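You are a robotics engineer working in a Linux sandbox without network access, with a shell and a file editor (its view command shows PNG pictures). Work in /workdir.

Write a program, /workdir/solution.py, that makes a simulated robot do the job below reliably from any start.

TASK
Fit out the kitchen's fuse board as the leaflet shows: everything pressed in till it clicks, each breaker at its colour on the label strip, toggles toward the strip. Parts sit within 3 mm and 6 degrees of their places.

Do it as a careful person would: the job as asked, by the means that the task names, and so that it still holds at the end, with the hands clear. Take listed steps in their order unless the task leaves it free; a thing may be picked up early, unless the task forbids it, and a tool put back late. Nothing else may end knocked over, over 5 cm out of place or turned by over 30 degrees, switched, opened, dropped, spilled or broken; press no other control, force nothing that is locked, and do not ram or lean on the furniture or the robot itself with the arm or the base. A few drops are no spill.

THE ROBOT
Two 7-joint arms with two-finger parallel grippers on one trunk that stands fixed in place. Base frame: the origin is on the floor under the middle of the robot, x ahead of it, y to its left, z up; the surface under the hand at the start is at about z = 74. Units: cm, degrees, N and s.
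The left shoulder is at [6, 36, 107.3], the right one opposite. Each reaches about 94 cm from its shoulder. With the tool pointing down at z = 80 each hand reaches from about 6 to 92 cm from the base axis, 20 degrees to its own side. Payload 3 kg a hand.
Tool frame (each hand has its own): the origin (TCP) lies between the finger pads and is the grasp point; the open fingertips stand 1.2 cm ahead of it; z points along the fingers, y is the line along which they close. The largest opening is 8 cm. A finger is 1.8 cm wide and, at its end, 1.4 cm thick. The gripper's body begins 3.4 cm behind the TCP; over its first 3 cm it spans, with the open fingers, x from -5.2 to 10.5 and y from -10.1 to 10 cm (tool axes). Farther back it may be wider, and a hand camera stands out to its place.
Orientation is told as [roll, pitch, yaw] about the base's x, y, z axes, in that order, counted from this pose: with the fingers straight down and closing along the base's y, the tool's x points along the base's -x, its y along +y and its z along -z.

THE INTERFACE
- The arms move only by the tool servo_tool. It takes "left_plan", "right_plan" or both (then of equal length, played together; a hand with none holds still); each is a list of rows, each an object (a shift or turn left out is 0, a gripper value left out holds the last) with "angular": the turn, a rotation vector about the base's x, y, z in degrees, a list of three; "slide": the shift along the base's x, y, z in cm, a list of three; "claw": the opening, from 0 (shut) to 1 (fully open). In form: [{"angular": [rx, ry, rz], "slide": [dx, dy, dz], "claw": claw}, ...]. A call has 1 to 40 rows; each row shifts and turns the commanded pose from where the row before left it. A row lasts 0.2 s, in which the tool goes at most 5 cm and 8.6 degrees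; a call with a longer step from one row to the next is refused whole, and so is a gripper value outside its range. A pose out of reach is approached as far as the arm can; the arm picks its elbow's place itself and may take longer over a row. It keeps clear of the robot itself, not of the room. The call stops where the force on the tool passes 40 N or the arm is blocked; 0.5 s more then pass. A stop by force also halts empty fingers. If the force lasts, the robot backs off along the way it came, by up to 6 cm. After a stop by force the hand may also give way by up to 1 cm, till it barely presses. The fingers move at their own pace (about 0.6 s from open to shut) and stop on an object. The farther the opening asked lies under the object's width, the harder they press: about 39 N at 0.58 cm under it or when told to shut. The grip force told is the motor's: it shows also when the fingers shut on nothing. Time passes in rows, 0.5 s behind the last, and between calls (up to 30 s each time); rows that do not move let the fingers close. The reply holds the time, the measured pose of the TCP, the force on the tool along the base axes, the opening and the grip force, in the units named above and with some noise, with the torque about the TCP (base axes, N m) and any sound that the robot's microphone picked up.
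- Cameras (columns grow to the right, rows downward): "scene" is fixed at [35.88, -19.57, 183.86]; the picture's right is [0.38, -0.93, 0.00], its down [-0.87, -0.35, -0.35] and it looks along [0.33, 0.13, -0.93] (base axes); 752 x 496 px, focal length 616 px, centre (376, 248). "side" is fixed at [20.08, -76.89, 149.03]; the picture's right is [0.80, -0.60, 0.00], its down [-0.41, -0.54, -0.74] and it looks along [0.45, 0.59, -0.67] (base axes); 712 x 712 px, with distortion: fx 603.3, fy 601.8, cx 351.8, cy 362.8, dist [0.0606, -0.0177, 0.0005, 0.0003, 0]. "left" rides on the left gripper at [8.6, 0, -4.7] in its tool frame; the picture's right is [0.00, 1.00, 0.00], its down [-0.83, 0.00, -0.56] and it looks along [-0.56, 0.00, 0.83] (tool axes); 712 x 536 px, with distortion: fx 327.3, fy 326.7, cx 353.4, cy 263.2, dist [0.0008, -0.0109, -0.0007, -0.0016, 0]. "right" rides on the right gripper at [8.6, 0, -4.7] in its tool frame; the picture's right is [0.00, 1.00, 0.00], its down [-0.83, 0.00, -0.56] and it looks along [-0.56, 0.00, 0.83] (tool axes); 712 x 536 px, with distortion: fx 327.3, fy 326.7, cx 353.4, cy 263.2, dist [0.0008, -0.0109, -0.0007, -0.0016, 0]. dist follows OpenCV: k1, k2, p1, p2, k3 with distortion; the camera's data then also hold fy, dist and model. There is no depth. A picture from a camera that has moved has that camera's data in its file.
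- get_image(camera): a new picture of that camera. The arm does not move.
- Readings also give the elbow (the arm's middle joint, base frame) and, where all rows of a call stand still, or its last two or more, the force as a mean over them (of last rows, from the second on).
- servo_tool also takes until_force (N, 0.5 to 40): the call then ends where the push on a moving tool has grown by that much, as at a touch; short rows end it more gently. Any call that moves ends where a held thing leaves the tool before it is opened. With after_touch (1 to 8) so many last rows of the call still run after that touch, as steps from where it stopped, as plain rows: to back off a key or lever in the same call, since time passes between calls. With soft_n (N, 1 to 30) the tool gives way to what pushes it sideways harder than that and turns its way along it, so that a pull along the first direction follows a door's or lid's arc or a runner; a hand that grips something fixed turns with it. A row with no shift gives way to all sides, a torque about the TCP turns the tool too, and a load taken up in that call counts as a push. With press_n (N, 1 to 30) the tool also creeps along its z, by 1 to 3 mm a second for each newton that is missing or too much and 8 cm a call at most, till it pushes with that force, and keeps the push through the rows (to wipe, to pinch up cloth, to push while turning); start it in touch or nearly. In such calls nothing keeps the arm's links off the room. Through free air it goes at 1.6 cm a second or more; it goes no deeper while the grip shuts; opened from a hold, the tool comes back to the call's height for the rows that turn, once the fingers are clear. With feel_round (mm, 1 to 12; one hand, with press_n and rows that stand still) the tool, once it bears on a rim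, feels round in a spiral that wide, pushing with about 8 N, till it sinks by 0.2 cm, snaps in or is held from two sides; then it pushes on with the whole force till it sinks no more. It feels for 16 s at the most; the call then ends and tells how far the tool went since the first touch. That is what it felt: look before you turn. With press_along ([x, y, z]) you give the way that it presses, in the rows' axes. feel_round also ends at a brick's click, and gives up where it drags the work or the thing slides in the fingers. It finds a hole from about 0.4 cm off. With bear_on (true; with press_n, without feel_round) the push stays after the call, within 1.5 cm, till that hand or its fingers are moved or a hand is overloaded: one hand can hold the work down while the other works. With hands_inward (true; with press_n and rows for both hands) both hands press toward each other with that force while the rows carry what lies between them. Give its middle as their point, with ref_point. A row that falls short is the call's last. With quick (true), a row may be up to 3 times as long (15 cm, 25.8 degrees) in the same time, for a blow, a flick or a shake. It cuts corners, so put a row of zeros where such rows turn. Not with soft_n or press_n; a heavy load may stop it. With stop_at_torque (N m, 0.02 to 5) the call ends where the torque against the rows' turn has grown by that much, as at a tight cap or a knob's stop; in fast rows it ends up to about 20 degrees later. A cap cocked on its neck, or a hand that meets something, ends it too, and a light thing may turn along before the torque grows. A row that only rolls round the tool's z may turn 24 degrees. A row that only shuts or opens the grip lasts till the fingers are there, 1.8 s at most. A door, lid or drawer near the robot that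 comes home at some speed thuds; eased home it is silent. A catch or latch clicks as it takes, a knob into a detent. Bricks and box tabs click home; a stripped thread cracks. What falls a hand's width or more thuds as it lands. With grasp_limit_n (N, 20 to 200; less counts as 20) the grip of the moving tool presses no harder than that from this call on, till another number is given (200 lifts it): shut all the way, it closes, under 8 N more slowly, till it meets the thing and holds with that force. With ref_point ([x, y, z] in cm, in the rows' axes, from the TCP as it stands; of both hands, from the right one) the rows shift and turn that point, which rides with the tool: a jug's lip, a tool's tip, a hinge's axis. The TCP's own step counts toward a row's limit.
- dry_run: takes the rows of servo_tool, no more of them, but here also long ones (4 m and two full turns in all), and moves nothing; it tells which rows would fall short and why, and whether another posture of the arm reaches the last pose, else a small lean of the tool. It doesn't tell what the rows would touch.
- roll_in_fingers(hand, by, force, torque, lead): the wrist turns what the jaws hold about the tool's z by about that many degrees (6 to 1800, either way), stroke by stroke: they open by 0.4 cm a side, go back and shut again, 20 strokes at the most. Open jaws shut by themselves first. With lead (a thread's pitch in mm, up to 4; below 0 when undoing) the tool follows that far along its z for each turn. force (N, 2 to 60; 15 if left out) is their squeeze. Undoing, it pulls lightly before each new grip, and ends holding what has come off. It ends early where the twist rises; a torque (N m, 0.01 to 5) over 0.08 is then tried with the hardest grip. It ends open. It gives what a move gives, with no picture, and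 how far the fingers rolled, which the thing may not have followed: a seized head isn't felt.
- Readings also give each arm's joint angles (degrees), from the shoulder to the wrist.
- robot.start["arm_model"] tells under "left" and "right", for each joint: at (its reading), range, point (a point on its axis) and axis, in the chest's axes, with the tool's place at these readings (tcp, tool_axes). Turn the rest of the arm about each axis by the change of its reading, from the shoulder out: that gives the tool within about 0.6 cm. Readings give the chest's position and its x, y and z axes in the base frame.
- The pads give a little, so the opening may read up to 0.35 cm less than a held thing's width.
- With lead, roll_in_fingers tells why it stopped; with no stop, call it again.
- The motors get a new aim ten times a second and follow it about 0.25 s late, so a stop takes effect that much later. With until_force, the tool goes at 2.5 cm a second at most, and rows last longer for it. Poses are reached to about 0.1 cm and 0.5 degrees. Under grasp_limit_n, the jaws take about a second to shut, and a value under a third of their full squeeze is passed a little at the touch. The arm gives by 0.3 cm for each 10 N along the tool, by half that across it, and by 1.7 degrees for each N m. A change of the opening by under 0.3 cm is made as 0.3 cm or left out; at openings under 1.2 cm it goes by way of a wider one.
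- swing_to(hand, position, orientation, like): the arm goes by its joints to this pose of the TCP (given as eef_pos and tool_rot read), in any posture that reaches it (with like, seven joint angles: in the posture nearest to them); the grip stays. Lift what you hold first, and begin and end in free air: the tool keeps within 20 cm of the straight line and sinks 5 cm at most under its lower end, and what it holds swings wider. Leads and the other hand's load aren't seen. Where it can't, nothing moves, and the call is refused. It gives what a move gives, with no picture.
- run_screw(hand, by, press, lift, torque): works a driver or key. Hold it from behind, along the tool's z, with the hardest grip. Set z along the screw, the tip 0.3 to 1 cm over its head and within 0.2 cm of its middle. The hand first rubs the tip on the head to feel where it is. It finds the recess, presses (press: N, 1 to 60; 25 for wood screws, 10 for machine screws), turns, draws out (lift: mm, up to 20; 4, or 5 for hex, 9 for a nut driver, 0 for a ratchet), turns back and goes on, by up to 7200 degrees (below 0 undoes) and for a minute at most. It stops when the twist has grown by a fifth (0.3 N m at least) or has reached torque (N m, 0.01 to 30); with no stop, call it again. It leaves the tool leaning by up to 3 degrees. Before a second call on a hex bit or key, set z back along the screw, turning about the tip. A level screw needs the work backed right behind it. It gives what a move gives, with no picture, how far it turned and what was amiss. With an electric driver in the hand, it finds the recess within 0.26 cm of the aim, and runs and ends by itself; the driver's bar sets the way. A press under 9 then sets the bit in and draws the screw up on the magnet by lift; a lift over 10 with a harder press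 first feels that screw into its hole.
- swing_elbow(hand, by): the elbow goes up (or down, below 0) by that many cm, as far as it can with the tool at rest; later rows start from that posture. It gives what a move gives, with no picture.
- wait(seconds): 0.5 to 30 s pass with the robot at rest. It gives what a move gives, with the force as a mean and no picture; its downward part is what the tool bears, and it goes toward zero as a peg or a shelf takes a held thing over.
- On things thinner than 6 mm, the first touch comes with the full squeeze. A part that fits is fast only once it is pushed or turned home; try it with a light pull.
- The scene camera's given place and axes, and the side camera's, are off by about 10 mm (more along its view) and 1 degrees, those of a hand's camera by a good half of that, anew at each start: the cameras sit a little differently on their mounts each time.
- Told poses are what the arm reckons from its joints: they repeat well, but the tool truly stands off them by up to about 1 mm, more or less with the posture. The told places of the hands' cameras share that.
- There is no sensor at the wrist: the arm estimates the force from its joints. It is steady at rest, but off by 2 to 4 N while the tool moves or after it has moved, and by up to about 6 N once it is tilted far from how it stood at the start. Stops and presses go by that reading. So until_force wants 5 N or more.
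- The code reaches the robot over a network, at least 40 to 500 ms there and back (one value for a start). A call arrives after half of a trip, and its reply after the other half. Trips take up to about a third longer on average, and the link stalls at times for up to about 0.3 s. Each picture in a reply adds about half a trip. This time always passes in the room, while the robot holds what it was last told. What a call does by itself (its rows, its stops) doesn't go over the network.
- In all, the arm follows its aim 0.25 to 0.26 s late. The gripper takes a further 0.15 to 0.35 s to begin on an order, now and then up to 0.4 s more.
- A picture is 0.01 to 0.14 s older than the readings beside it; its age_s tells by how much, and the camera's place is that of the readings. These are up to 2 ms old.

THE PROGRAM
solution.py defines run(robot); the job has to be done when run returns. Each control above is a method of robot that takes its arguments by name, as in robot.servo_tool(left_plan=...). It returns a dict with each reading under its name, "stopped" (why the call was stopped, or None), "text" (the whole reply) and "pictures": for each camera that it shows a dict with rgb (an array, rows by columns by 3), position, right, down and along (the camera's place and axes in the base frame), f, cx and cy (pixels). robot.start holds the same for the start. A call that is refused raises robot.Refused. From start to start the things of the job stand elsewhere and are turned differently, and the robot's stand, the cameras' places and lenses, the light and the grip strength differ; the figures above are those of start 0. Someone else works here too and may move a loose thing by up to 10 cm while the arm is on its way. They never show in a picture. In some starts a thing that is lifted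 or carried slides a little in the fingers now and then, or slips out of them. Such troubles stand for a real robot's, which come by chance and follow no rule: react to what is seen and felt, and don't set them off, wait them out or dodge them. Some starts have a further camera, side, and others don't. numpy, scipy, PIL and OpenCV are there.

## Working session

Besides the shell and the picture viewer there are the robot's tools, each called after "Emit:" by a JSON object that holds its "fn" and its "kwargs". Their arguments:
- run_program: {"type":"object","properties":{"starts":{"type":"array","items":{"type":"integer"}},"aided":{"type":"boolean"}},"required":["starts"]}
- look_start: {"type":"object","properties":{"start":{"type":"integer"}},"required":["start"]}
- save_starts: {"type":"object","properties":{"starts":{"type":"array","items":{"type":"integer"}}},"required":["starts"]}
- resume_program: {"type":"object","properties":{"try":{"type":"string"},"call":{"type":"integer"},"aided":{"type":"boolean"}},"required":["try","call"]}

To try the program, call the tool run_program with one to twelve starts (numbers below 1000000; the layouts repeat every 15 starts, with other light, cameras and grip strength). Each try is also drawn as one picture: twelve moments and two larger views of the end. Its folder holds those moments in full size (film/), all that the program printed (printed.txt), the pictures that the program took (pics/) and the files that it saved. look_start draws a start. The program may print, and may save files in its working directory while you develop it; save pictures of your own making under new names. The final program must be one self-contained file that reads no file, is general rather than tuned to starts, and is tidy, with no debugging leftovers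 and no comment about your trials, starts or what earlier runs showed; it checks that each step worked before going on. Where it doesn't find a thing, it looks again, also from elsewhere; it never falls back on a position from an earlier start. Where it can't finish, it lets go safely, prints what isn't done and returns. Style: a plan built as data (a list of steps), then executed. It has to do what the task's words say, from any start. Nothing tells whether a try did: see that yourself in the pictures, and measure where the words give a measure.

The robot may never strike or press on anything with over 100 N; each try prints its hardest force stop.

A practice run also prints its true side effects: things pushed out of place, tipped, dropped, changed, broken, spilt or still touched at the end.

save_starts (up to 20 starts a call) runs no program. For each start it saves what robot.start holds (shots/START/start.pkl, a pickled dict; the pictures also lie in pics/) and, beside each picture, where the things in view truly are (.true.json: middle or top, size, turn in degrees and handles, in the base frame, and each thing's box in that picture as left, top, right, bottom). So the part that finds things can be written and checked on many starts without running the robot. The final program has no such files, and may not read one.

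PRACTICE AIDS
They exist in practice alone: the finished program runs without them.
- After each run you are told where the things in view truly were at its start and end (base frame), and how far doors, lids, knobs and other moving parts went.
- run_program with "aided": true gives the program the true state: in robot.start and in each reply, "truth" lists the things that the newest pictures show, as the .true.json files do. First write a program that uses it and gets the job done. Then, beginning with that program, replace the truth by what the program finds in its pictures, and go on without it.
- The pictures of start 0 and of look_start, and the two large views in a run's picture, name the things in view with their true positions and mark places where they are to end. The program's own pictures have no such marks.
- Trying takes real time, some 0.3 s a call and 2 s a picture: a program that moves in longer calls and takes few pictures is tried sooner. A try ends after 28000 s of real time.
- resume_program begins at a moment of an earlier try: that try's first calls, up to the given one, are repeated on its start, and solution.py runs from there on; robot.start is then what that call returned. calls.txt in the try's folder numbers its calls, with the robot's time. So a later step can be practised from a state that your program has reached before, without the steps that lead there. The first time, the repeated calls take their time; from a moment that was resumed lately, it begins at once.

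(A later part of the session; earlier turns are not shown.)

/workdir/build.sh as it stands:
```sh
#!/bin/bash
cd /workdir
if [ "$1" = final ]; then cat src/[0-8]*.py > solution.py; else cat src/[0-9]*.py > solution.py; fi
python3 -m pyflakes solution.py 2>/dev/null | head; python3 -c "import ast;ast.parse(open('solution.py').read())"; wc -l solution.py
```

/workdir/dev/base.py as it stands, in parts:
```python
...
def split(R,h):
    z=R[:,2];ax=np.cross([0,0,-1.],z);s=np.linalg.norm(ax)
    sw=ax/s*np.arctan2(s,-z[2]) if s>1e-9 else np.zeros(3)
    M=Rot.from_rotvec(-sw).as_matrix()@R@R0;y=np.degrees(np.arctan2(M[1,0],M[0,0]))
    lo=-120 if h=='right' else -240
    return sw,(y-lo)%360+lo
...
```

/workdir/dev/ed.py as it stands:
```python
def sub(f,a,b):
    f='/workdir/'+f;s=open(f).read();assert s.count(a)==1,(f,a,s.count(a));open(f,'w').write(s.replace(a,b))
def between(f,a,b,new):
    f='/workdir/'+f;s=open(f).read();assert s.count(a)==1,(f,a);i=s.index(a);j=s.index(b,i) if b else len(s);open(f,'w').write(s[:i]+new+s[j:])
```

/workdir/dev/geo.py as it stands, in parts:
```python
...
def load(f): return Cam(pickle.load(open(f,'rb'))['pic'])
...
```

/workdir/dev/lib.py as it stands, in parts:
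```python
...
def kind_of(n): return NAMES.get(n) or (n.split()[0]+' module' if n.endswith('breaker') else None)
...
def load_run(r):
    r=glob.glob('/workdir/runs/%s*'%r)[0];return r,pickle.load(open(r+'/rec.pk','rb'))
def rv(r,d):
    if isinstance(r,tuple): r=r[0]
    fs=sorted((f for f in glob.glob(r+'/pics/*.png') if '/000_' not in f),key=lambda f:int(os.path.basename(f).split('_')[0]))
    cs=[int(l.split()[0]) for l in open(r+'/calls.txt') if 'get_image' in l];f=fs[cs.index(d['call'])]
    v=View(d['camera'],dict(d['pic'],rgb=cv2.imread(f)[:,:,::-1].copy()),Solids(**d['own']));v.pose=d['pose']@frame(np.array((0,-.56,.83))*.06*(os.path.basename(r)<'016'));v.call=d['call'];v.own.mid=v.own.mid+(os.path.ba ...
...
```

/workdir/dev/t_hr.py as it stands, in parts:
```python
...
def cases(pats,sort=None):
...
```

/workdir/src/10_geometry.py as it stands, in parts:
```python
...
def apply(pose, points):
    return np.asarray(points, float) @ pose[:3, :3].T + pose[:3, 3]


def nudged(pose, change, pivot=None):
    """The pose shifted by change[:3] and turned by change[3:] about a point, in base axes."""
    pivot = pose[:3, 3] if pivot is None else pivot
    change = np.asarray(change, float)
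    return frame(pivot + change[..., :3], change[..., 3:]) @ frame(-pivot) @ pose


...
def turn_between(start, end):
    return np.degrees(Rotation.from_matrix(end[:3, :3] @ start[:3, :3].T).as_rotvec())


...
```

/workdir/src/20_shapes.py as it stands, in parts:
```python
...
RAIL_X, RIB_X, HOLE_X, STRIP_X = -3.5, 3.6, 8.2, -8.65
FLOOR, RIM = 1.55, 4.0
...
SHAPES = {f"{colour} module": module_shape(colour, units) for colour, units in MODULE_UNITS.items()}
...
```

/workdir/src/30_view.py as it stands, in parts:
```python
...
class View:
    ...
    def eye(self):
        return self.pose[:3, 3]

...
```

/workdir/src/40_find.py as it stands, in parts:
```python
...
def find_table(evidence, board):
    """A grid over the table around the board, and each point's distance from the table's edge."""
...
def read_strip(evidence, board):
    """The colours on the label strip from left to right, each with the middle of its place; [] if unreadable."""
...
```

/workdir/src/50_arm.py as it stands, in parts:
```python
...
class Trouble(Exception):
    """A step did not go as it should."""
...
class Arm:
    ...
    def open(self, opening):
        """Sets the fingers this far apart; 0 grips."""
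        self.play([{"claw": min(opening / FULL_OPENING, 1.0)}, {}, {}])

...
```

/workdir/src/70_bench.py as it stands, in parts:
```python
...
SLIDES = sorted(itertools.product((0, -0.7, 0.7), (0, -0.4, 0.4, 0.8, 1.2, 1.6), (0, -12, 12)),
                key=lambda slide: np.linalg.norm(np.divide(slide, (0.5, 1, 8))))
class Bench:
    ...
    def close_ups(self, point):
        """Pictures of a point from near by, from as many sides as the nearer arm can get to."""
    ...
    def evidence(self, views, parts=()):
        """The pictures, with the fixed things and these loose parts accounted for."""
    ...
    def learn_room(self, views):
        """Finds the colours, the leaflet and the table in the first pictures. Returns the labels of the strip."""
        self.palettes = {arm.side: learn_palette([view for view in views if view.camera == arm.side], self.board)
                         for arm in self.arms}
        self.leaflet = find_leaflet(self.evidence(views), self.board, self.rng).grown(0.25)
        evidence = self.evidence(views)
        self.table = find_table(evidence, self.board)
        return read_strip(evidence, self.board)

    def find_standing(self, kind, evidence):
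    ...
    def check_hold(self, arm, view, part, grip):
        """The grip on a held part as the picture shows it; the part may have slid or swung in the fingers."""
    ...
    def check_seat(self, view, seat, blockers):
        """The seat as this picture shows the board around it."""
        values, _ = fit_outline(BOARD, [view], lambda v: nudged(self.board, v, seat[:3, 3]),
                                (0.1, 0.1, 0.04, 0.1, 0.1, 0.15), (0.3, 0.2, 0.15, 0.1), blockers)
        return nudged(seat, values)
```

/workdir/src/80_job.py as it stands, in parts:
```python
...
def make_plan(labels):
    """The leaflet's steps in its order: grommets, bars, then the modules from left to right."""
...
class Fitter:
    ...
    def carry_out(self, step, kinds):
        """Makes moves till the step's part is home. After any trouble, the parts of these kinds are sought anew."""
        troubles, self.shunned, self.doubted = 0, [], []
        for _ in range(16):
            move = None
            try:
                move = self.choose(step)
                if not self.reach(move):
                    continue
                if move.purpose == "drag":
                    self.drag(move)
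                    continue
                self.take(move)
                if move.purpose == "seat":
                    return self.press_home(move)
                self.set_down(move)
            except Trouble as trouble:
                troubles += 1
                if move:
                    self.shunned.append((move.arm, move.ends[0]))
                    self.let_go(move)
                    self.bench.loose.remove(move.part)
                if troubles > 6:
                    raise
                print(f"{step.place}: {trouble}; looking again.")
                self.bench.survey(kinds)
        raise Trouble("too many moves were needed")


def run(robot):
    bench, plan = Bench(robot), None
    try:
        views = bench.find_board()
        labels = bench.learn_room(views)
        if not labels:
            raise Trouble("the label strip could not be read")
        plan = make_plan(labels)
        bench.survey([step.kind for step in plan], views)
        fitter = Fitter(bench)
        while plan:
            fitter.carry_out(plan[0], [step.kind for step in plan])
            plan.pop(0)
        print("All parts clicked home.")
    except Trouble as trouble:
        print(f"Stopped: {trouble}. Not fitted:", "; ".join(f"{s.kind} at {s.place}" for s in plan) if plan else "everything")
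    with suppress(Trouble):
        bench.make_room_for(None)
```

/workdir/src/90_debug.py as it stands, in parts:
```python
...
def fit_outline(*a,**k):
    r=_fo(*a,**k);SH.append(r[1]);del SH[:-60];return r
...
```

View /workdir/v/a.png

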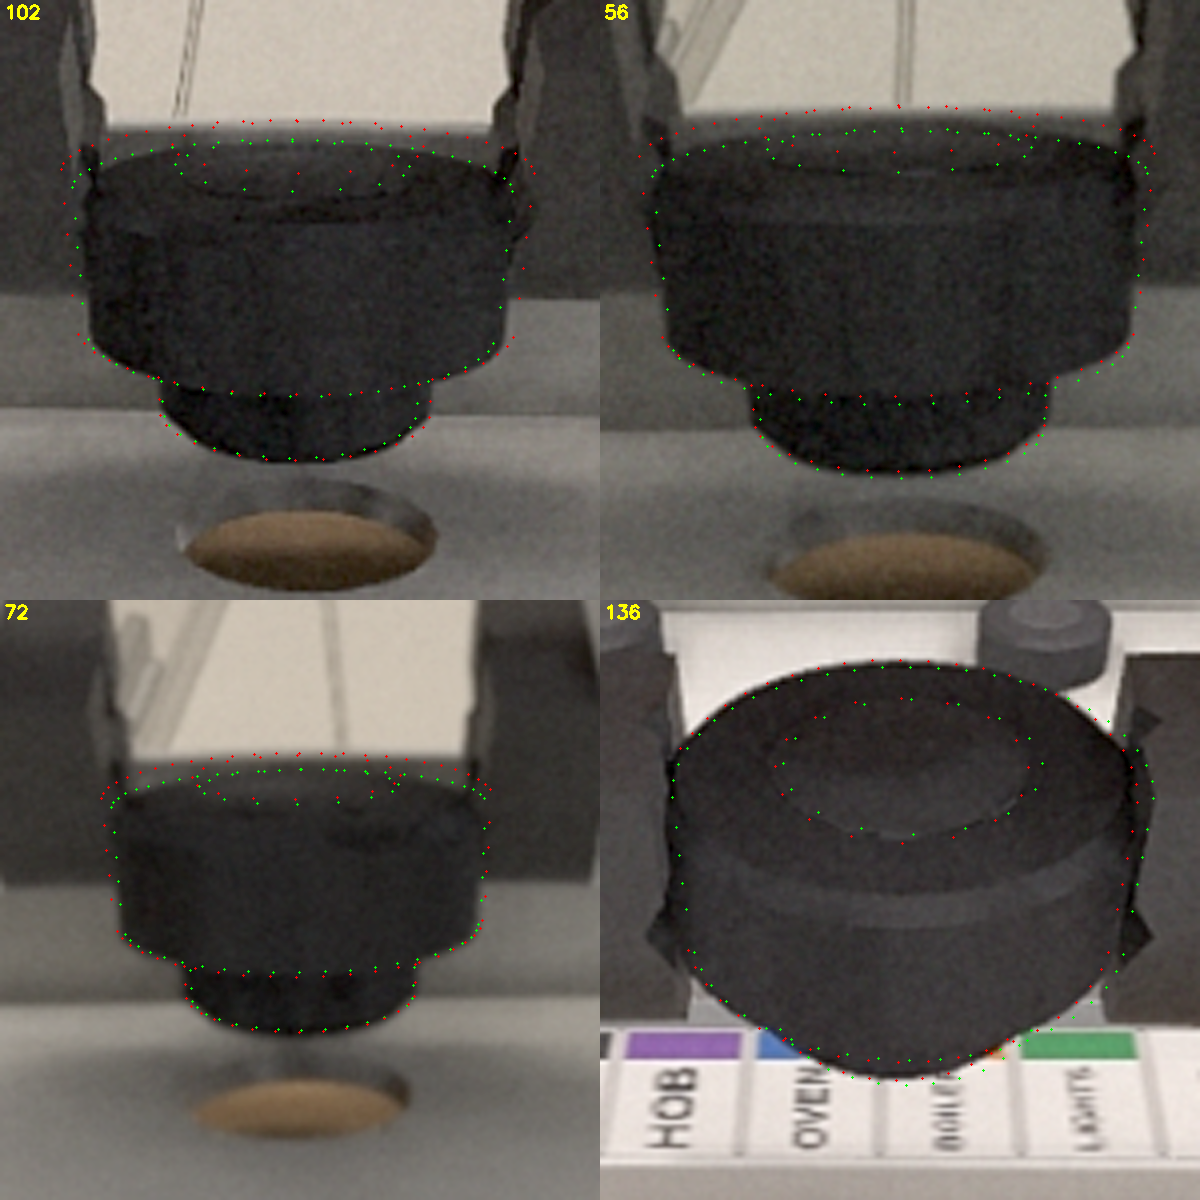

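```bash
cd /workdir && export OMP_NUM_THREADS=1 && cat > dev/t_h2.py <<'E'
exec(open('/workdir/dev/lib.py').read())
for a in sys.argv[1:]:
    run,c=a.split(':');r,R=load_run(run)
    x=[x for x in R if x[0]=='hold' and x[1]['call']==int(c)][0]
    view=rv(r,x[1]);sh=SHAPES[x[2]];tool,grip=x[3],x[4];print(a)
    t=min((t for t in view.truth if kind_of(t['name'])==x[2]),key=lambda t:np.linalg.norm(t['centre']-tool[:3,3]))
    fits=[]
    for (shift,drop,swing),reaches in [((0,0,0),(.1,.1))]+[(s,(0.35, 0.25, 0.15, 0.1, 0.1)) for s in SLIDES]:
        start = nudged(np.linalg.inv(grip), (*((shift, 0, 0) - drop * tool[2, :3] * (1, 0, 1)), 0, swing, 0), np.zeros(3))
        values, share = fit_outline(sh, [view], lambda v: tool @ nudged(start, v, np.zeros(3)),(0.25, 0.05, 0.25, 0.7, 3, 0.7), reaches)
        held = nudged(start, values, np.zeros(3));P=tool@held
        fits.append((share,np.linalg.norm((held @ grip)[:3, 3]),np.linalg.norm(turn_between(np.eye(4), held @ grip)),np.linalg.norm(apply(P,sh.centre)-t['centre']),np.degrees(np.arccos(min(1,P[2,2])))-t.get('tilt',0)))
    f=np.array(fits);print('  tight',f[0].round(2),' loose',f[1].round(2),' best',f[f[:,0].argmax()].round(2))
E
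python3 dev/t_h2.py 020_start59:102 020_start56:56 020_start67:72 020_start44:136 020_start56:198 020_start56:297 020_start56:300 020_start68:219
```

```text
020_start59:102
  tight [ 0.77  0.06  0.12  0.13 -0.74]  loose [0.76 0.41 1.52 0.45 0.5 ]  best [ 0.79  0.64  0.28  0.71 -0.67]
020_start56:56
  tight [ 0.7   0.06  0.15  0.32 -0.73]  loose [0.83 0.27 1.36 0.48 0.26]  best [0.84 0.31 1.13 0.52 0.04]
020_start67:72
  tight [ 0.71  0.04  0.27  0.07 -0.46]  loose [0.81 0.44 2.41 0.32 1.32]  best [0.81 0.44 2.41 0.32 1.32]
020_start44:136
  tight [0.81 0.08 0.6  0.06 0.82]  loose [0.8  0.08 1.65 0.15 1.85]  best [0.84 0.18 2.94 0.28 3.14]
020_start56:198
  tight [ 0.79  0.09  2.57  0.23 -1.51]  loose [ 0.8   0.1   2.7   0.22 -1.37]  best [ 0.86  0.36 14.16  0.22 10.08]
020_start56:297
  tight [0.82 0.06 2.17 0.08 2.37]  loose [0.79 0.07 2.25 0.09 2.45]  best [0.82 0.06 2.17 0.08 2.37]
020_start56:300
  tight [ 0.86  0.07  1.3   0.12 -2.4 ]  loose [ 0.84  0.07  1.25  0.12 -2.44]  best [ 0.86  0.07  1.3   0.12 -2.4 ]
020_start68:219
  tight [0.81 0.17 0.42 0.26 0.32]  loose [0.86 0.2  0.78 0.29 0.65]  best [0.86 0.2  0.78 0.29 0.65]
```

```bash
cd /workdir && export OMP_NUM_THREADS=1 && cat > dev/t_h3.py <<'E'
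A=__import__('sys').argv[1:];__import__('sys').argv[1:]=[]
exec(open('/workdir/dev/t_hr.py').read())
out=[]
for r,x,t in cases(A):
    view=rv(r,x[1]);sh=SHAPES[x[2]];tool,grip=x[3],x[4]
    fits=[]
    for (shift,drop,swing),reaches in [((0,0,0),(.12,.1,.1))]+[(s,(0.35, 0.25, 0.15, 0.1, 0.1)) for s in SLIDES]:
        start = nudged(np.linalg.inv(grip), (*((shift, 0, 0) - drop * tool[2, :3] * (1, 0, 1)), 0, swing, 0), np.zeros(3))
        values, share = fit_outline(sh, [view], lambda v: tool @ nudged(start, v, np.zeros(3)),(0.25, 0.05, 0.25, 0.7, 3, 0.7), reaches)
        held = nudged(start, values, np.zeros(3));P=tool@held
        fits.append((share,np.linalg.norm((held @ grip)[:3, 3]),np.linalg.norm(turn_between(np.eye(4), held @ grip)),*(apply(P,sh.centre)-t['centre']),np.degrees(np.arccos(min(1,P[2,2])))-t.get('tilt',0)))
        if len(fits)>1 and max(f[0] for f in fits)>.9: break
    P=tool@np.linalg.inv(grip)
    out.append((r[14:],view.call,x[2],apply(P,sh.centre)-t['centre'],np.degrees(np.arccos(min(1,P[2,2])))-t.get('tilt',0),np.array(fits)))
pickle.dump(out,open('/workdir/dev/h3.pk','wb'))
E
time python3 dev/t_h3.py 016 017 018 019 020 && python3 - <<'E'
import pickle,numpy as np
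np.set_printoptions(precision=2,suppress=True,linewidth=200)
O=pickle.load(open('/workdir/dev/h3.pk','rb'));print(len(O))
for r,c,k,e0,t0,f in O:
    b=f[(f[:,0]-.04*(f[:,1]+f[:,2]/12)).argmax()]
    if np.linalg.norm(e0)>.3 or abs(t0)>4 or b[0]-f[0,0]>.09: print(r[4:],c,k[:9],'prior %.2f %.0f'%(np.linalg.norm(e0),t0),'tight %.2f err %.2f %.0f'%(f[0,0],np.linalg.norm(f[0,3:6]),f[0,6]),'best %.2f ch %.2f %.0f err %.2f %.0f'%(*b[:3],np.linalg.norm(b[3:6]),b[6]))
E
```

```text
563
start17 122 green bar prior 0.47 -1 tight 0.87 err 0.31 -0 best 0.87 ch 0.19 1 err 0.31 -0
start17 134 green bar prior 0.31 0 tight 0.72 err 0.24 1 best 0.89 ch 0.07 7 err 0.56 8
start17 141 green bar prior 0.31 5 tight 0.89 err 0.34 5 best 0.89 ch 0.05 0 err 0.34 5
start17 197 green bar prior 0.42 -5 tight 0.86 err 0.42 -4 best 0.90 ch 0.09 1 err 0.49 -4
start17 202 green bar prior 0.41 5 tight 0.86 err 0.37 5 best 0.91 ch 0.05 2 err 0.47 7
start17 219 blue bar prior 0.45 -4 tight 0.72 err 0.42 -4 best 0.91 ch 0.55 1 err 0.11 -3
start17 422 blue bar prior 0.10 -1 tight 0.67 err 0.11 2 best 0.91 ch 0.12 0 err 0.08 -1
start17 547 purple mo prior 0.19 0 tight 0.81 err 0.18 0 best 0.91 ch 0.06 1 err 0.14 1
start17 565 blue modu prior 0.19 0 tight 0.64 err 0.15 2 best 0.94 ch 0.21 1 err 0.12 1
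start17 568 blue modu prior 0.11 -1 tight 0.70 err 0.10 1 best 0.91 ch 0.12 0 err 0.06 -1
start18 63 grommet prior 0.33 -1 tight 0.32 err 0.35 -0 best 0.82 ch 0.55 3 err 0.24 2
start18 179 blue bar prior 0.14 -3 tight 0.75 err 0.16 -2 best 0.90 ch 0.16 3 err 0.14 -0
start18 436 orange mo prior 0.06 -1 tight 0.78 err 0.03 -1 best 0.88 ch 0.07 1 err 0.05 -0
start44 45 grommet prior 0.25 0 tight 0.74 err 0.16 0 best 0.92 ch 0.40 0 err 0.17 0
start45 204 blue bar prior 1.42 -1 tight 0.57 err 1.38 -0 best 0.80 ch 0.68 2 err 0.77 1
start45 220 blue bar prior 0.99 -1 tight 0.68 err 0.96 -1 best 0.95 ch 0.86 1 err 0.15 0
start50 46 grommet prior 0.78 -1 tight 0.51 err 0.63 -0 best 0.66 ch 1.70 11 err 1.52 10
start50 49 grommet prior 0.84 -2 tight 0.53 err 0.76 -2 best 0.63 ch 0.68 13 err 0.35 11
start50 55 grommet prior 0.51 -2 tight 0.59 err 0.49 -1 best 0.66 ch 0.90 4 err 0.95 2
start50 60 grommet prior 1.06 -12 tight 0.33 err 1.03 -13 best 0.61 ch 0.69 3 err 1.14 -9
start50 107 grommet prior 0.88 -1 tight 0.44 err 0.95 -0 best 0.60 ch 0.27 13 err 0.41 12
start50 110 grommet prior 0.22 -9 tight 0.36 err 0.24 -8 best 0.65 ch 1.71 9 err 1.47 1
start50 117 grommet prior 0.55 -24 tight 0.44 err 0.63 -25 best 0.76 ch 1.28 0 err 1.83 -24
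start50 354 grommet prior 0.74 -1 tight 0.47 err 0.79 -1 best 0.60 ch 0.94 13 err 0.58 12
start51 84 grommet prior 0.18 -21 tight 0.53 err 0.23 -21 best 0.64 ch 0.61 13 err 0.43 -8
start51 123 green bar prior 2.01 -8 tight 0.26 err 2.00 -8 best 0.75 ch 1.06 8 err 0.98 -0
start51 130 green bar prior 1.14 -9 tight 0.51 err 1.16 -10 best 0.88 ch 0.88 12 err 0.12 2
start51 138 green bar prior 0.33 -1 tight 0.67 err 0.30 0 best 0.94 ch 0.43 0 err 0.08 -1
start51 537 white mod prior 0.18 0 tight 0.73 err 0.05 1 best 0.83 ch 0.18 1 err 0.05 0
start52 45 grommet prior 0.16 -1 tight 0.44 err 0.34 -0 best 0.53 ch 0.83 1 err 0.84 -1
start52 55 grommet prior 0.84 -8 tight 0.60 err 0.88 -7 best 0.60 ch 0.10 1 err 0.88 -7
start52 62 grommet prior 0.91 -10 tight 0.53 err 0.98 -9 best 0.72 ch 0.90 12 err 0.33 2
start52 109 grommet prior 0.23 -1 tight 0.27 err 0.20 -0 best 0.70 ch 0.59 1 err 0.40 0
start52 112 grommet prior 0.39 -2 tight 0.60 err 0.46 -1 best 0.72 ch 0.36 3 err 0.66 1
start52 118 grommet prior 1.14 -3 tight 0.49 err 1.10 -3 best 0.69 ch 0.39 2 err 0.80 -1
start52 124 grommet prior 0.70 -3 tight 0.73 err 0.58 -3 best 0.73 ch 0.11 1 err 0.58 -3
start52 198 grommet prior 0.20 -2 tight 0.61 err 0.33 -1 best 0.99 ch 0.23 1 err 0.37 -1
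start52 201 grommet prior 0.33 -3 tight 0.97 err 0.32 -2 best 0.97 ch 0.05 1 err 0.32 -2
start52 208 grommet prior 0.35 -2 tight 1.00 err 0.35 -1 best 1.00 ch 0.05 1 err 0.35 -1
start52 287 grommet prior 0.15 -1 tight 0.52 err 0.23 2 best 0.66 ch 0.16 3 err 0.35 2
start52 296 grommet prior 0.38 -10 tight 0.45 err 0.42 -9 best 0.81 ch 0.19 12 err 0.36 0
start52 322 green bar prior 0.13 -2 tight 0.48 err 0.12 -1 best 0.80 ch 0.16 2 err 0.23 -1
start52 358 blue bar prior 0.16 0 tight 0.61 err 0.19 1 best 0.71 ch 0.79 4 err 0.92 4
start52 361 blue bar prior 0.87 -4 tight 0.43 err 0.85 2 best 0.65 ch 0.60 14 err 0.50 10
start52 379 blue bar prior 1.90 -1 tight 0.58 err 1.95 -1 best 0.70 ch 1.06 15 err 0.90 14
start53 45 grommet prior 0.19 0 tight 0.39 err 0.13 0 best 0.60 ch 0.70 2 err 0.62 2
start53 48 grommet prior 0.34 -1 tight 0.82 err 0.11 -0 best 0.82 ch 0.26 1 err 0.11 -0
start53 161 green bar prior 0.63 -4 tight 0.55 err 0.66 -3 best 0.94 ch 0.70 3 err 0.22 -1
start53 337 blue bar prior 0.28 -1 tight 0.80 err 0.33 -1 best 0.94 ch 0.32 1 err 0.07 -0
start53 427 red modul prior 0.09 -2 tight 0.76 err 0.07 -2 best 0.93 ch 0.08 2 err 0.03 -0
start53 448 black mod prior 0.08 0 tight 0.72 err 0.14 0 best 0.88 ch 0.12 1 err 0.16 1
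start53 475 purple mo prior 0.19 -1 tight 0.57 err 0.21 -0 best 0.86 ch 0.15 1 err 0.19 -0
start53 630 black mod prior 0.06 0 tight 0.74 err 0.13 0 best 0.90 ch 0.15 1 err 0.21 1
start53 660 purple mo prior 0.04 -1 tight 0.77 err 0.07 -0 best 0.91 ch 0.20 1 err 0.15 0
start53 679 purple mo prior 0.10 -1 tight 0.74 err 0.17 -0 best 0.83 ch 0.18 1 err 0.22 0
start53 754 green mod prior 0.06 0 tight 0.57 err 0.17 1 best 0.81 ch 0.17 1 err 0.19 1
start53 757 green mod prior 0.33 -1 tight 0.85 err 0.21 1 best 0.85 ch 0.22 2 err 0.21 1
start55 382 grommet prior 0.10 0 tight 0.57 err 0.28 3 best 0.78 ch 0.86 0 err 0.93 0
start55 385 grommet prior 0.98 0 tight 0.77 err 1.05 0 best 0.81 ch 0.18 1 err 1.19 1
start55 393 grommet prior 1.39 -17 tight 0.36 err 1.26 -16 best 0.80 ch 0.74 15 err 0.96 -3
start55 400 grommet prior 1.16 -3 tight 0.81 err 0.92 -2 best 0.82 ch 0.23 1 err 0.90 -2
start56 45 grommet prior 0.17 0 tight 0.67 err 0.16 2 best 0.92 ch 0.25 1 err 0.18 1
start56 387 blue bar prior 0.35 -3 tight 0.38 err 0.25 -3 best 0.83 ch 0.43 3 err 0.23 -1
start56 403 blue bar prior 0.24 0 tight 0.64 err 0.22 1 best 0.89 ch 0.17 0 err 0.25 0
start44 163 grommet prior 0.22 1 tight 0.35 err 0.22 2 best 0.91 ch 0.21 1 err 0.06 2
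start45 171 blue bar prior 0.24 -1 tight 0.75 err 0.18 0 best 0.93 ch 0.21 1 err 0.04 -1
start56 56 grommet prior 0.28 -1 tight 0.68 err 0.30 -1 best 0.84 ch 0.31 1 err 0.52 0
start56 61 grommet prior 0.73 -1 tight 0.65 err 0.75 1 best 0.88 ch 0.45 0 err 0.31 -0
start56 140 green bar prior 0.23 -1 tight 0.67 err 0.25 4 best 0.82 ch 0.22 3 err 0.23 2
start56 402 orange mo prior 0.14 -1 tight 0.72 err 0.20 -0 best 0.92 ch 0.09 1 err 0.17 0
start56 609 green mod prior 0.20 0 tight 0.66 err 0.12 1 best 0.85 ch 0.10 1 err 0.13 0
start56 630 white mod prior 0.11 0 tight 0.76 err 0.09 1 best 0.89 ch 0.15 2 err 0.07 2
start59 99 grommet prior 0.09 0 tight 0.72 err 0.08 2 best 0.90 ch 0.15 1 err 0.14 1
start59 109 grommet prior 0.75 0 tight 0.71 err 0.61 2 best 0.91 ch 0.51 1 err 0.25 0
start61 197 blue bar prior 0.15 0 tight 0.85 err 0.16 1 best 0.96 ch 0.13 0 err 0.06 0
start61 395 purple mo prior 0.05 0 tight 0.72 err 0.06 1 best 0.88 ch 0.09 0 err 0.06 0
start63 125 green bar prior 0.11 0 tight 0.77 err 0.19 1 best 0.95 ch 0.14 1 err 0.08 1
start63 309 purple mo prior 0.19 -1 tight 0.70 err 0.25 0 best 0.89 ch 0.19 1 err 0.09 0
start65 91 grommet prior 0.12 0 tight 0.73 err 0.19 2 best 0.86 ch 0.14 0 err 0.07 0
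start66 685 white mod prior 0.17 0 tight 0.80 err 0.17 1 best 0.92 ch 0.04 1 err 0.10 1
start67 72 grommet prior 0.08 -1 tight 0.69 err 0.07 -0 best 0.81 ch 0.44 2 err 0.32 1
start67 191 blue bar prior 0.15 -2 tight 0.73 err 0.18 -0 best 0.85 ch 0.12 0 err 0.09 -2
start67 708 green mod prior 0.62 -1 tight 0.56 err 0.51 2 best 0.79 ch 0.63 2 err 0.07 1
start68 144 green bar prior 0.33 -0 tight 0.94 err 0.19 -0 best 0.94 ch 0.16 1 err 0.19 -0
start68 282 black mod prior 0.22 -1 tight 0.78 err 0.22 1 best 0.89 ch 0.10 1 err 0.21 -1
start68 303 purple mo prior 0.66 -1 tight 0.43 err 0.69 -1 best 0.83 ch 0.67 2 err 0.21 1
start68 436 purple mo prior 0.38 -1 tight 0.64 err 0.37 -1 best 0.86 ch 0.27 1 err 0.25 0
real	5m14.039s
user	5m12.360s
sys	0m0.791s
```

```bash
cd /workdir && python3 - <<'E'
import pickle,numpy as np
np.set_printoptions(precision=2,suppress=True,linewidth=200)
O=[o for o in pickle.load(open('/workdir/dev/h3.pk','rb')) if o[0]>='019'];print(len(O))
def ev(rule,show=False):
    E=[]
    for r,c,k,e0,t0,f in O:
        b=f[rule(f).argmax()];E.append((np.linalg.norm(b[3:6]),abs(b[6])))
        if show and (E[-1][0]>.27 or E[-1][1]>3.5): print('   ',r,c,k,b)
    E=np.array(E);return 'rms %.3f %.2f  n>.3 %d n>4 %d'%(*np.sqrt((E**2).mean(0)),(E[:,0]>.3).sum(),(E[:,1]>4).sum())
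ch=lambda f:f[:,1]+f[:,2]/12
print('old',ev(lambda f:f[:,0]-.04*ch(f)-9*(np.arange(len(f))==0)))
print('tight',ev(lambda f:f[:,0]-.04*ch(f)))
for a in (.1,.13,.16):
  for th in (.25,.3,.4): print(a,th,ev(lambda f:f[:,0]-.04*ch(f)-a*(ch(f)>th)))
for a in (.1,.2,.3):
  for cap in (.15,.2,.25): print('lin',a,cap,ev(lambda f:f[:,0]-np.minimum(a*ch(f),cap)))
print(ev(lambda f:f[:,0]-np.minimum(.3*ch(f),.2),True))
E
```

```text
330
old rms 0.140 1.06  n>.3 4 n>4 1
tight rms 0.133 0.86  n>.3 3 n>4 0
0.1 0.25 rms 0.132 0.78  n>.3 4 n>4 0
0.1 0.3 rms 0.132 0.81  n>.3 3 n>4 0
0.1 0.4 rms 0.132 0.84  n>.3 3 n>4 0
0.13 0.25 rms 0.131 0.78  n>.3 3 n>4 0
0.13 0.3 rms 0.131 0.80  n>.3 2 n>4 0
0.13 0.4 rms 0.131 0.84  n>.3 2 n>4 0
0.16 0.25 rms 0.129 0.78  n>.3 3 n>4 0
0.16 0.3 rms 0.128 0.81  n>.3 1 n>4 0
0.16 0.4 rms 0.131 0.83  n>.3 2 n>4 0
lin 0.1 0.15 rms 0.133 0.82  n>.3 4 n>4 0
lin 0.1 0.2 rms 0.133 0.82  n>.3 4 n>4 0
lin 0.1 0.25 rms 0.133 0.82  n>.3 4 n>4 0
lin 0.2 0.15 rms 0.131 0.83  n>.3 3 n>4 1
lin 0.2 0.2 rms 0.131 0.80  n>.3 3 n>4 0
lin 0.2 0.25 rms 0.131 0.80  n>.3 3 n>4 0
lin 0.3 0.15 rms 0.132 1.07  n>.3 3 n>4 2
lin 0.3 0.2 rms 0.130 0.82  n>.3 2 n>4 1
lin 0.3 0.25 rms 0.130 0.78  n>.3 2 n>4 0
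    020_start56 56 grommet [ 0.84  0.31  1.13 -0.48  0.17  0.12  0.04]
    020_start56 61 grommet [ 0.88  0.45  0.36 -0.27  0.15 -0.01 -0.39]
    020_start56 300 blue bar [ 0.85  0.08  0.71 -0.01  0.11 -0.02 -3.59]
    020_start67 708 green module [ 0.79  0.71  4.77 -0.04  0.05 -0.08  4.18]
    020_start68 219 blue bar [ 0.86  0.2   0.78  0.15 -0.22  0.11  0.65]
    020_start68 556 white module [ 0.81  0.09  1.57 -0.06  0.27 -0.   -0.27]
rms 0.130 0.82  n>.3 2 n>4 1
```

```bash
cd /workdir && export OMP_NUM_THREADS=1 && python3 - <<'E'
exec(open('dev/ed.py').read())
between('src/70_bench.py','    def check_hold(','    def check_seat(','''    def check_hold(self, arm, view, part, grip):
        """The grip on a held part as the picture shows it. It takes a clearly better fit to believe in a slide."""
        tool, fits, wide = arm.pose, [], (0.35, 0.25, 0.15, 0.1, 0.1)
        for (shift, drop, swing), reaches in [((0, 0, 0), (0.12, 0.1, 0.1))] + [(slide, wide) for slide in SLIDES]:
            start = nudged(np.linalg.inv(grip), (*((shift, 0, 0) - drop * tool[2, :3] * (1, 0, 1)), 0, swing, 0), np.zeros(3))
            values, share = fit_outline(part.shape, [view], lambda v: tool @ nudged(start, v, np.zeros(3)),
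                                        (0.25, 0.05, 0.25, 0.7, 3, 0.7), reaches)
            held = nudged(start, values, np.zeros(3))
            change = np.linalg.norm((held @ grip)[:3, 3]) + np.linalg.norm(turn_between(np.eye(4), held @ grip)) / 12
            fits.append((share - 0.04 * change - 0.16 * (change > 0.3), share, held))
            if len(fits) > 1 and max(fit[0] for fit in fits) > 0.76:
                break
        _, share, held = max(fits, key=lambda fit: fit[0])
        if share < 0.5:
            raise Trouble(f"the {part.kind} is not held as it was taken")
        return np.linalg.inv(held)

''')
E
python3 dev/t_hr.py "" 019 020
```

```text
020_start56 61 grommet err [-0.27  0.15 -0.01] prior [-0.69  0.15  0.19] tilt 1/1
020_start68 219 blue bar err [ 0.15 -0.22  0.11] prior [-0.04 -0.16  0.08] tilt 1/0
020_start68 556 white module err [-0.06  0.27 -0.  ] prior [ 0.01  0.12 -0.05] tilt 2/2
330 mean [ 0.     0.038 -0.019  0.038] sd [0.069 0.089 0.043 0.768]
```

```bash
cd /workdir && cat runs/0{18,19,20}_*/log.txt | grep PRESS | python3 -c "
import sys,re,numpy as np
np.set_printoptions(precision=2,suppress=True,linewidth=200)
D={}
for l in sys.stdin:
    k=l.split('PRESS ')[1].split(' touch')[0].split()[-1]
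    n=[float(x) for x in re.findall(r'-?\d+\.\d*',l.split(' end ')[1])]
    if 'True' in l: D.setdefault(k,[]).append(n)
    else: print(l.strip()[:170])
for k,v in D.items(): v=np.array(v);print(k,len(v),'mean',v.mean(0),'min',v.min(0),'max',v.max(0))
"; cat runs/020_start45/printed.txt | tail -5; ls runs/020_start45
```

```text
PRESS grommet touch [0.01 0.03 0.29]/[ 0.1  0.  -0.1] end [ 0.1   0.01 -0.11]/[ 0.3 -1.1  0. ] click False
PRESS grommet touch [ 0.06 -0.03  0.15]/[ 0.1 -0.   0. ] end [ 0.11 -0.02  0.08]/[ 0.1 -1.2  0. ] click False
PRESS grommet touch [0.07 0.01 0.14]/[-0.4  0.3  0. ] end [0.14 0.01 0.06]/[-0.3 -0.6  0. ] click False
PRESS blue bar touch [-0.15  0.15  0.26]/[-0.2  2.6  0.4] end [-0.11  0.15 -0.08]/[0.  2.3 0.1] click False
grommet 35 mean [ 0.05  0.03 -0.01  0.15 -0.87  0.07] min [-0.29 -0.05 -0.13 -0.6  -1.8  -0.5 ] max [ 0.15  0.12  0.19  1.   -0.    0.7 ]
bar 24 mean [ 0.03  0.04 -0.04 -0.07 -0.62 -0.04] min [-0.07 -0.02 -0.14 -0.6  -2.1  -0.3 ] max [0.14 0.12 0.02 0.3  0.5  0.3 ]
module 90 mean [ 0.    0.09 -0.02 -0.25  0.    0.05] min [-0.17 -0.25 -0.11 -0.7  -1.   -0.4 ] max [0.16 0.24 0.06 0.5  0.4  1.4 ]
All parts clicked home.
real 1809 s, 556 calls
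calls.txt
film
film.png
log.txt
pics
printed.txt
rec.pk
solution.pycat: 'runs/018_*/log.txt': No such file or directory
cat: 'runs/019_*/log.txt': No such file or directory
```

```bash
cd /workdir && python3 - <<'E'
exec(open('dev/ed.py').read())
sub('src/70_bench.py','''        """Finds the colours, the leaflet and the table in the first pictures. Returns the labels of the strip."""
''','''        """Finds the colours, the leaflet and the table in the first pictures."""
''')
sub('src/70_bench.py','''        evidence = self.evidence(views)
        self.table = find_table(evidence, self.board)
        return read_strip(evidence, self.board)
''','''        self.table = find_table(self.evidence(views), self.board)

    def read_labels(self, views):
        """The labels of the strip, read again from near by if need be."""
        labels = read_strip(self.evidence(views), self.board)
        if not labels:
            views = [view for y in (-8, 8) for view in self.close_ups(apply(self.board, (STRIP_X, y, RIM)))]
            labels = views and read_strip(self.evidence(views), self.board)
        if not labels:
            raise Trouble("the label strip could not be read")
        return labels
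''')
sub('src/80_job.py','''        labels = bench.learn_room(views)
        if not labels:
            raise Trouble("the label strip could not be read")
        plan = make_plan(labels)
''','''        bench.learn_room(views)
        plan = make_plan(bench.read_labels(views))
''')
sub('src/80_job.py','for _ in range(16):','for _ in range(20):')
sub('src/80_job.py','if troubles > 6:','if troubles > 8:')
E
./build.sh; free -m | head -2
```

```text
1766 solution.py
               total        used        free      shared  buff/cache   available
Mem:            3984         380        3211          13         621        3604
```

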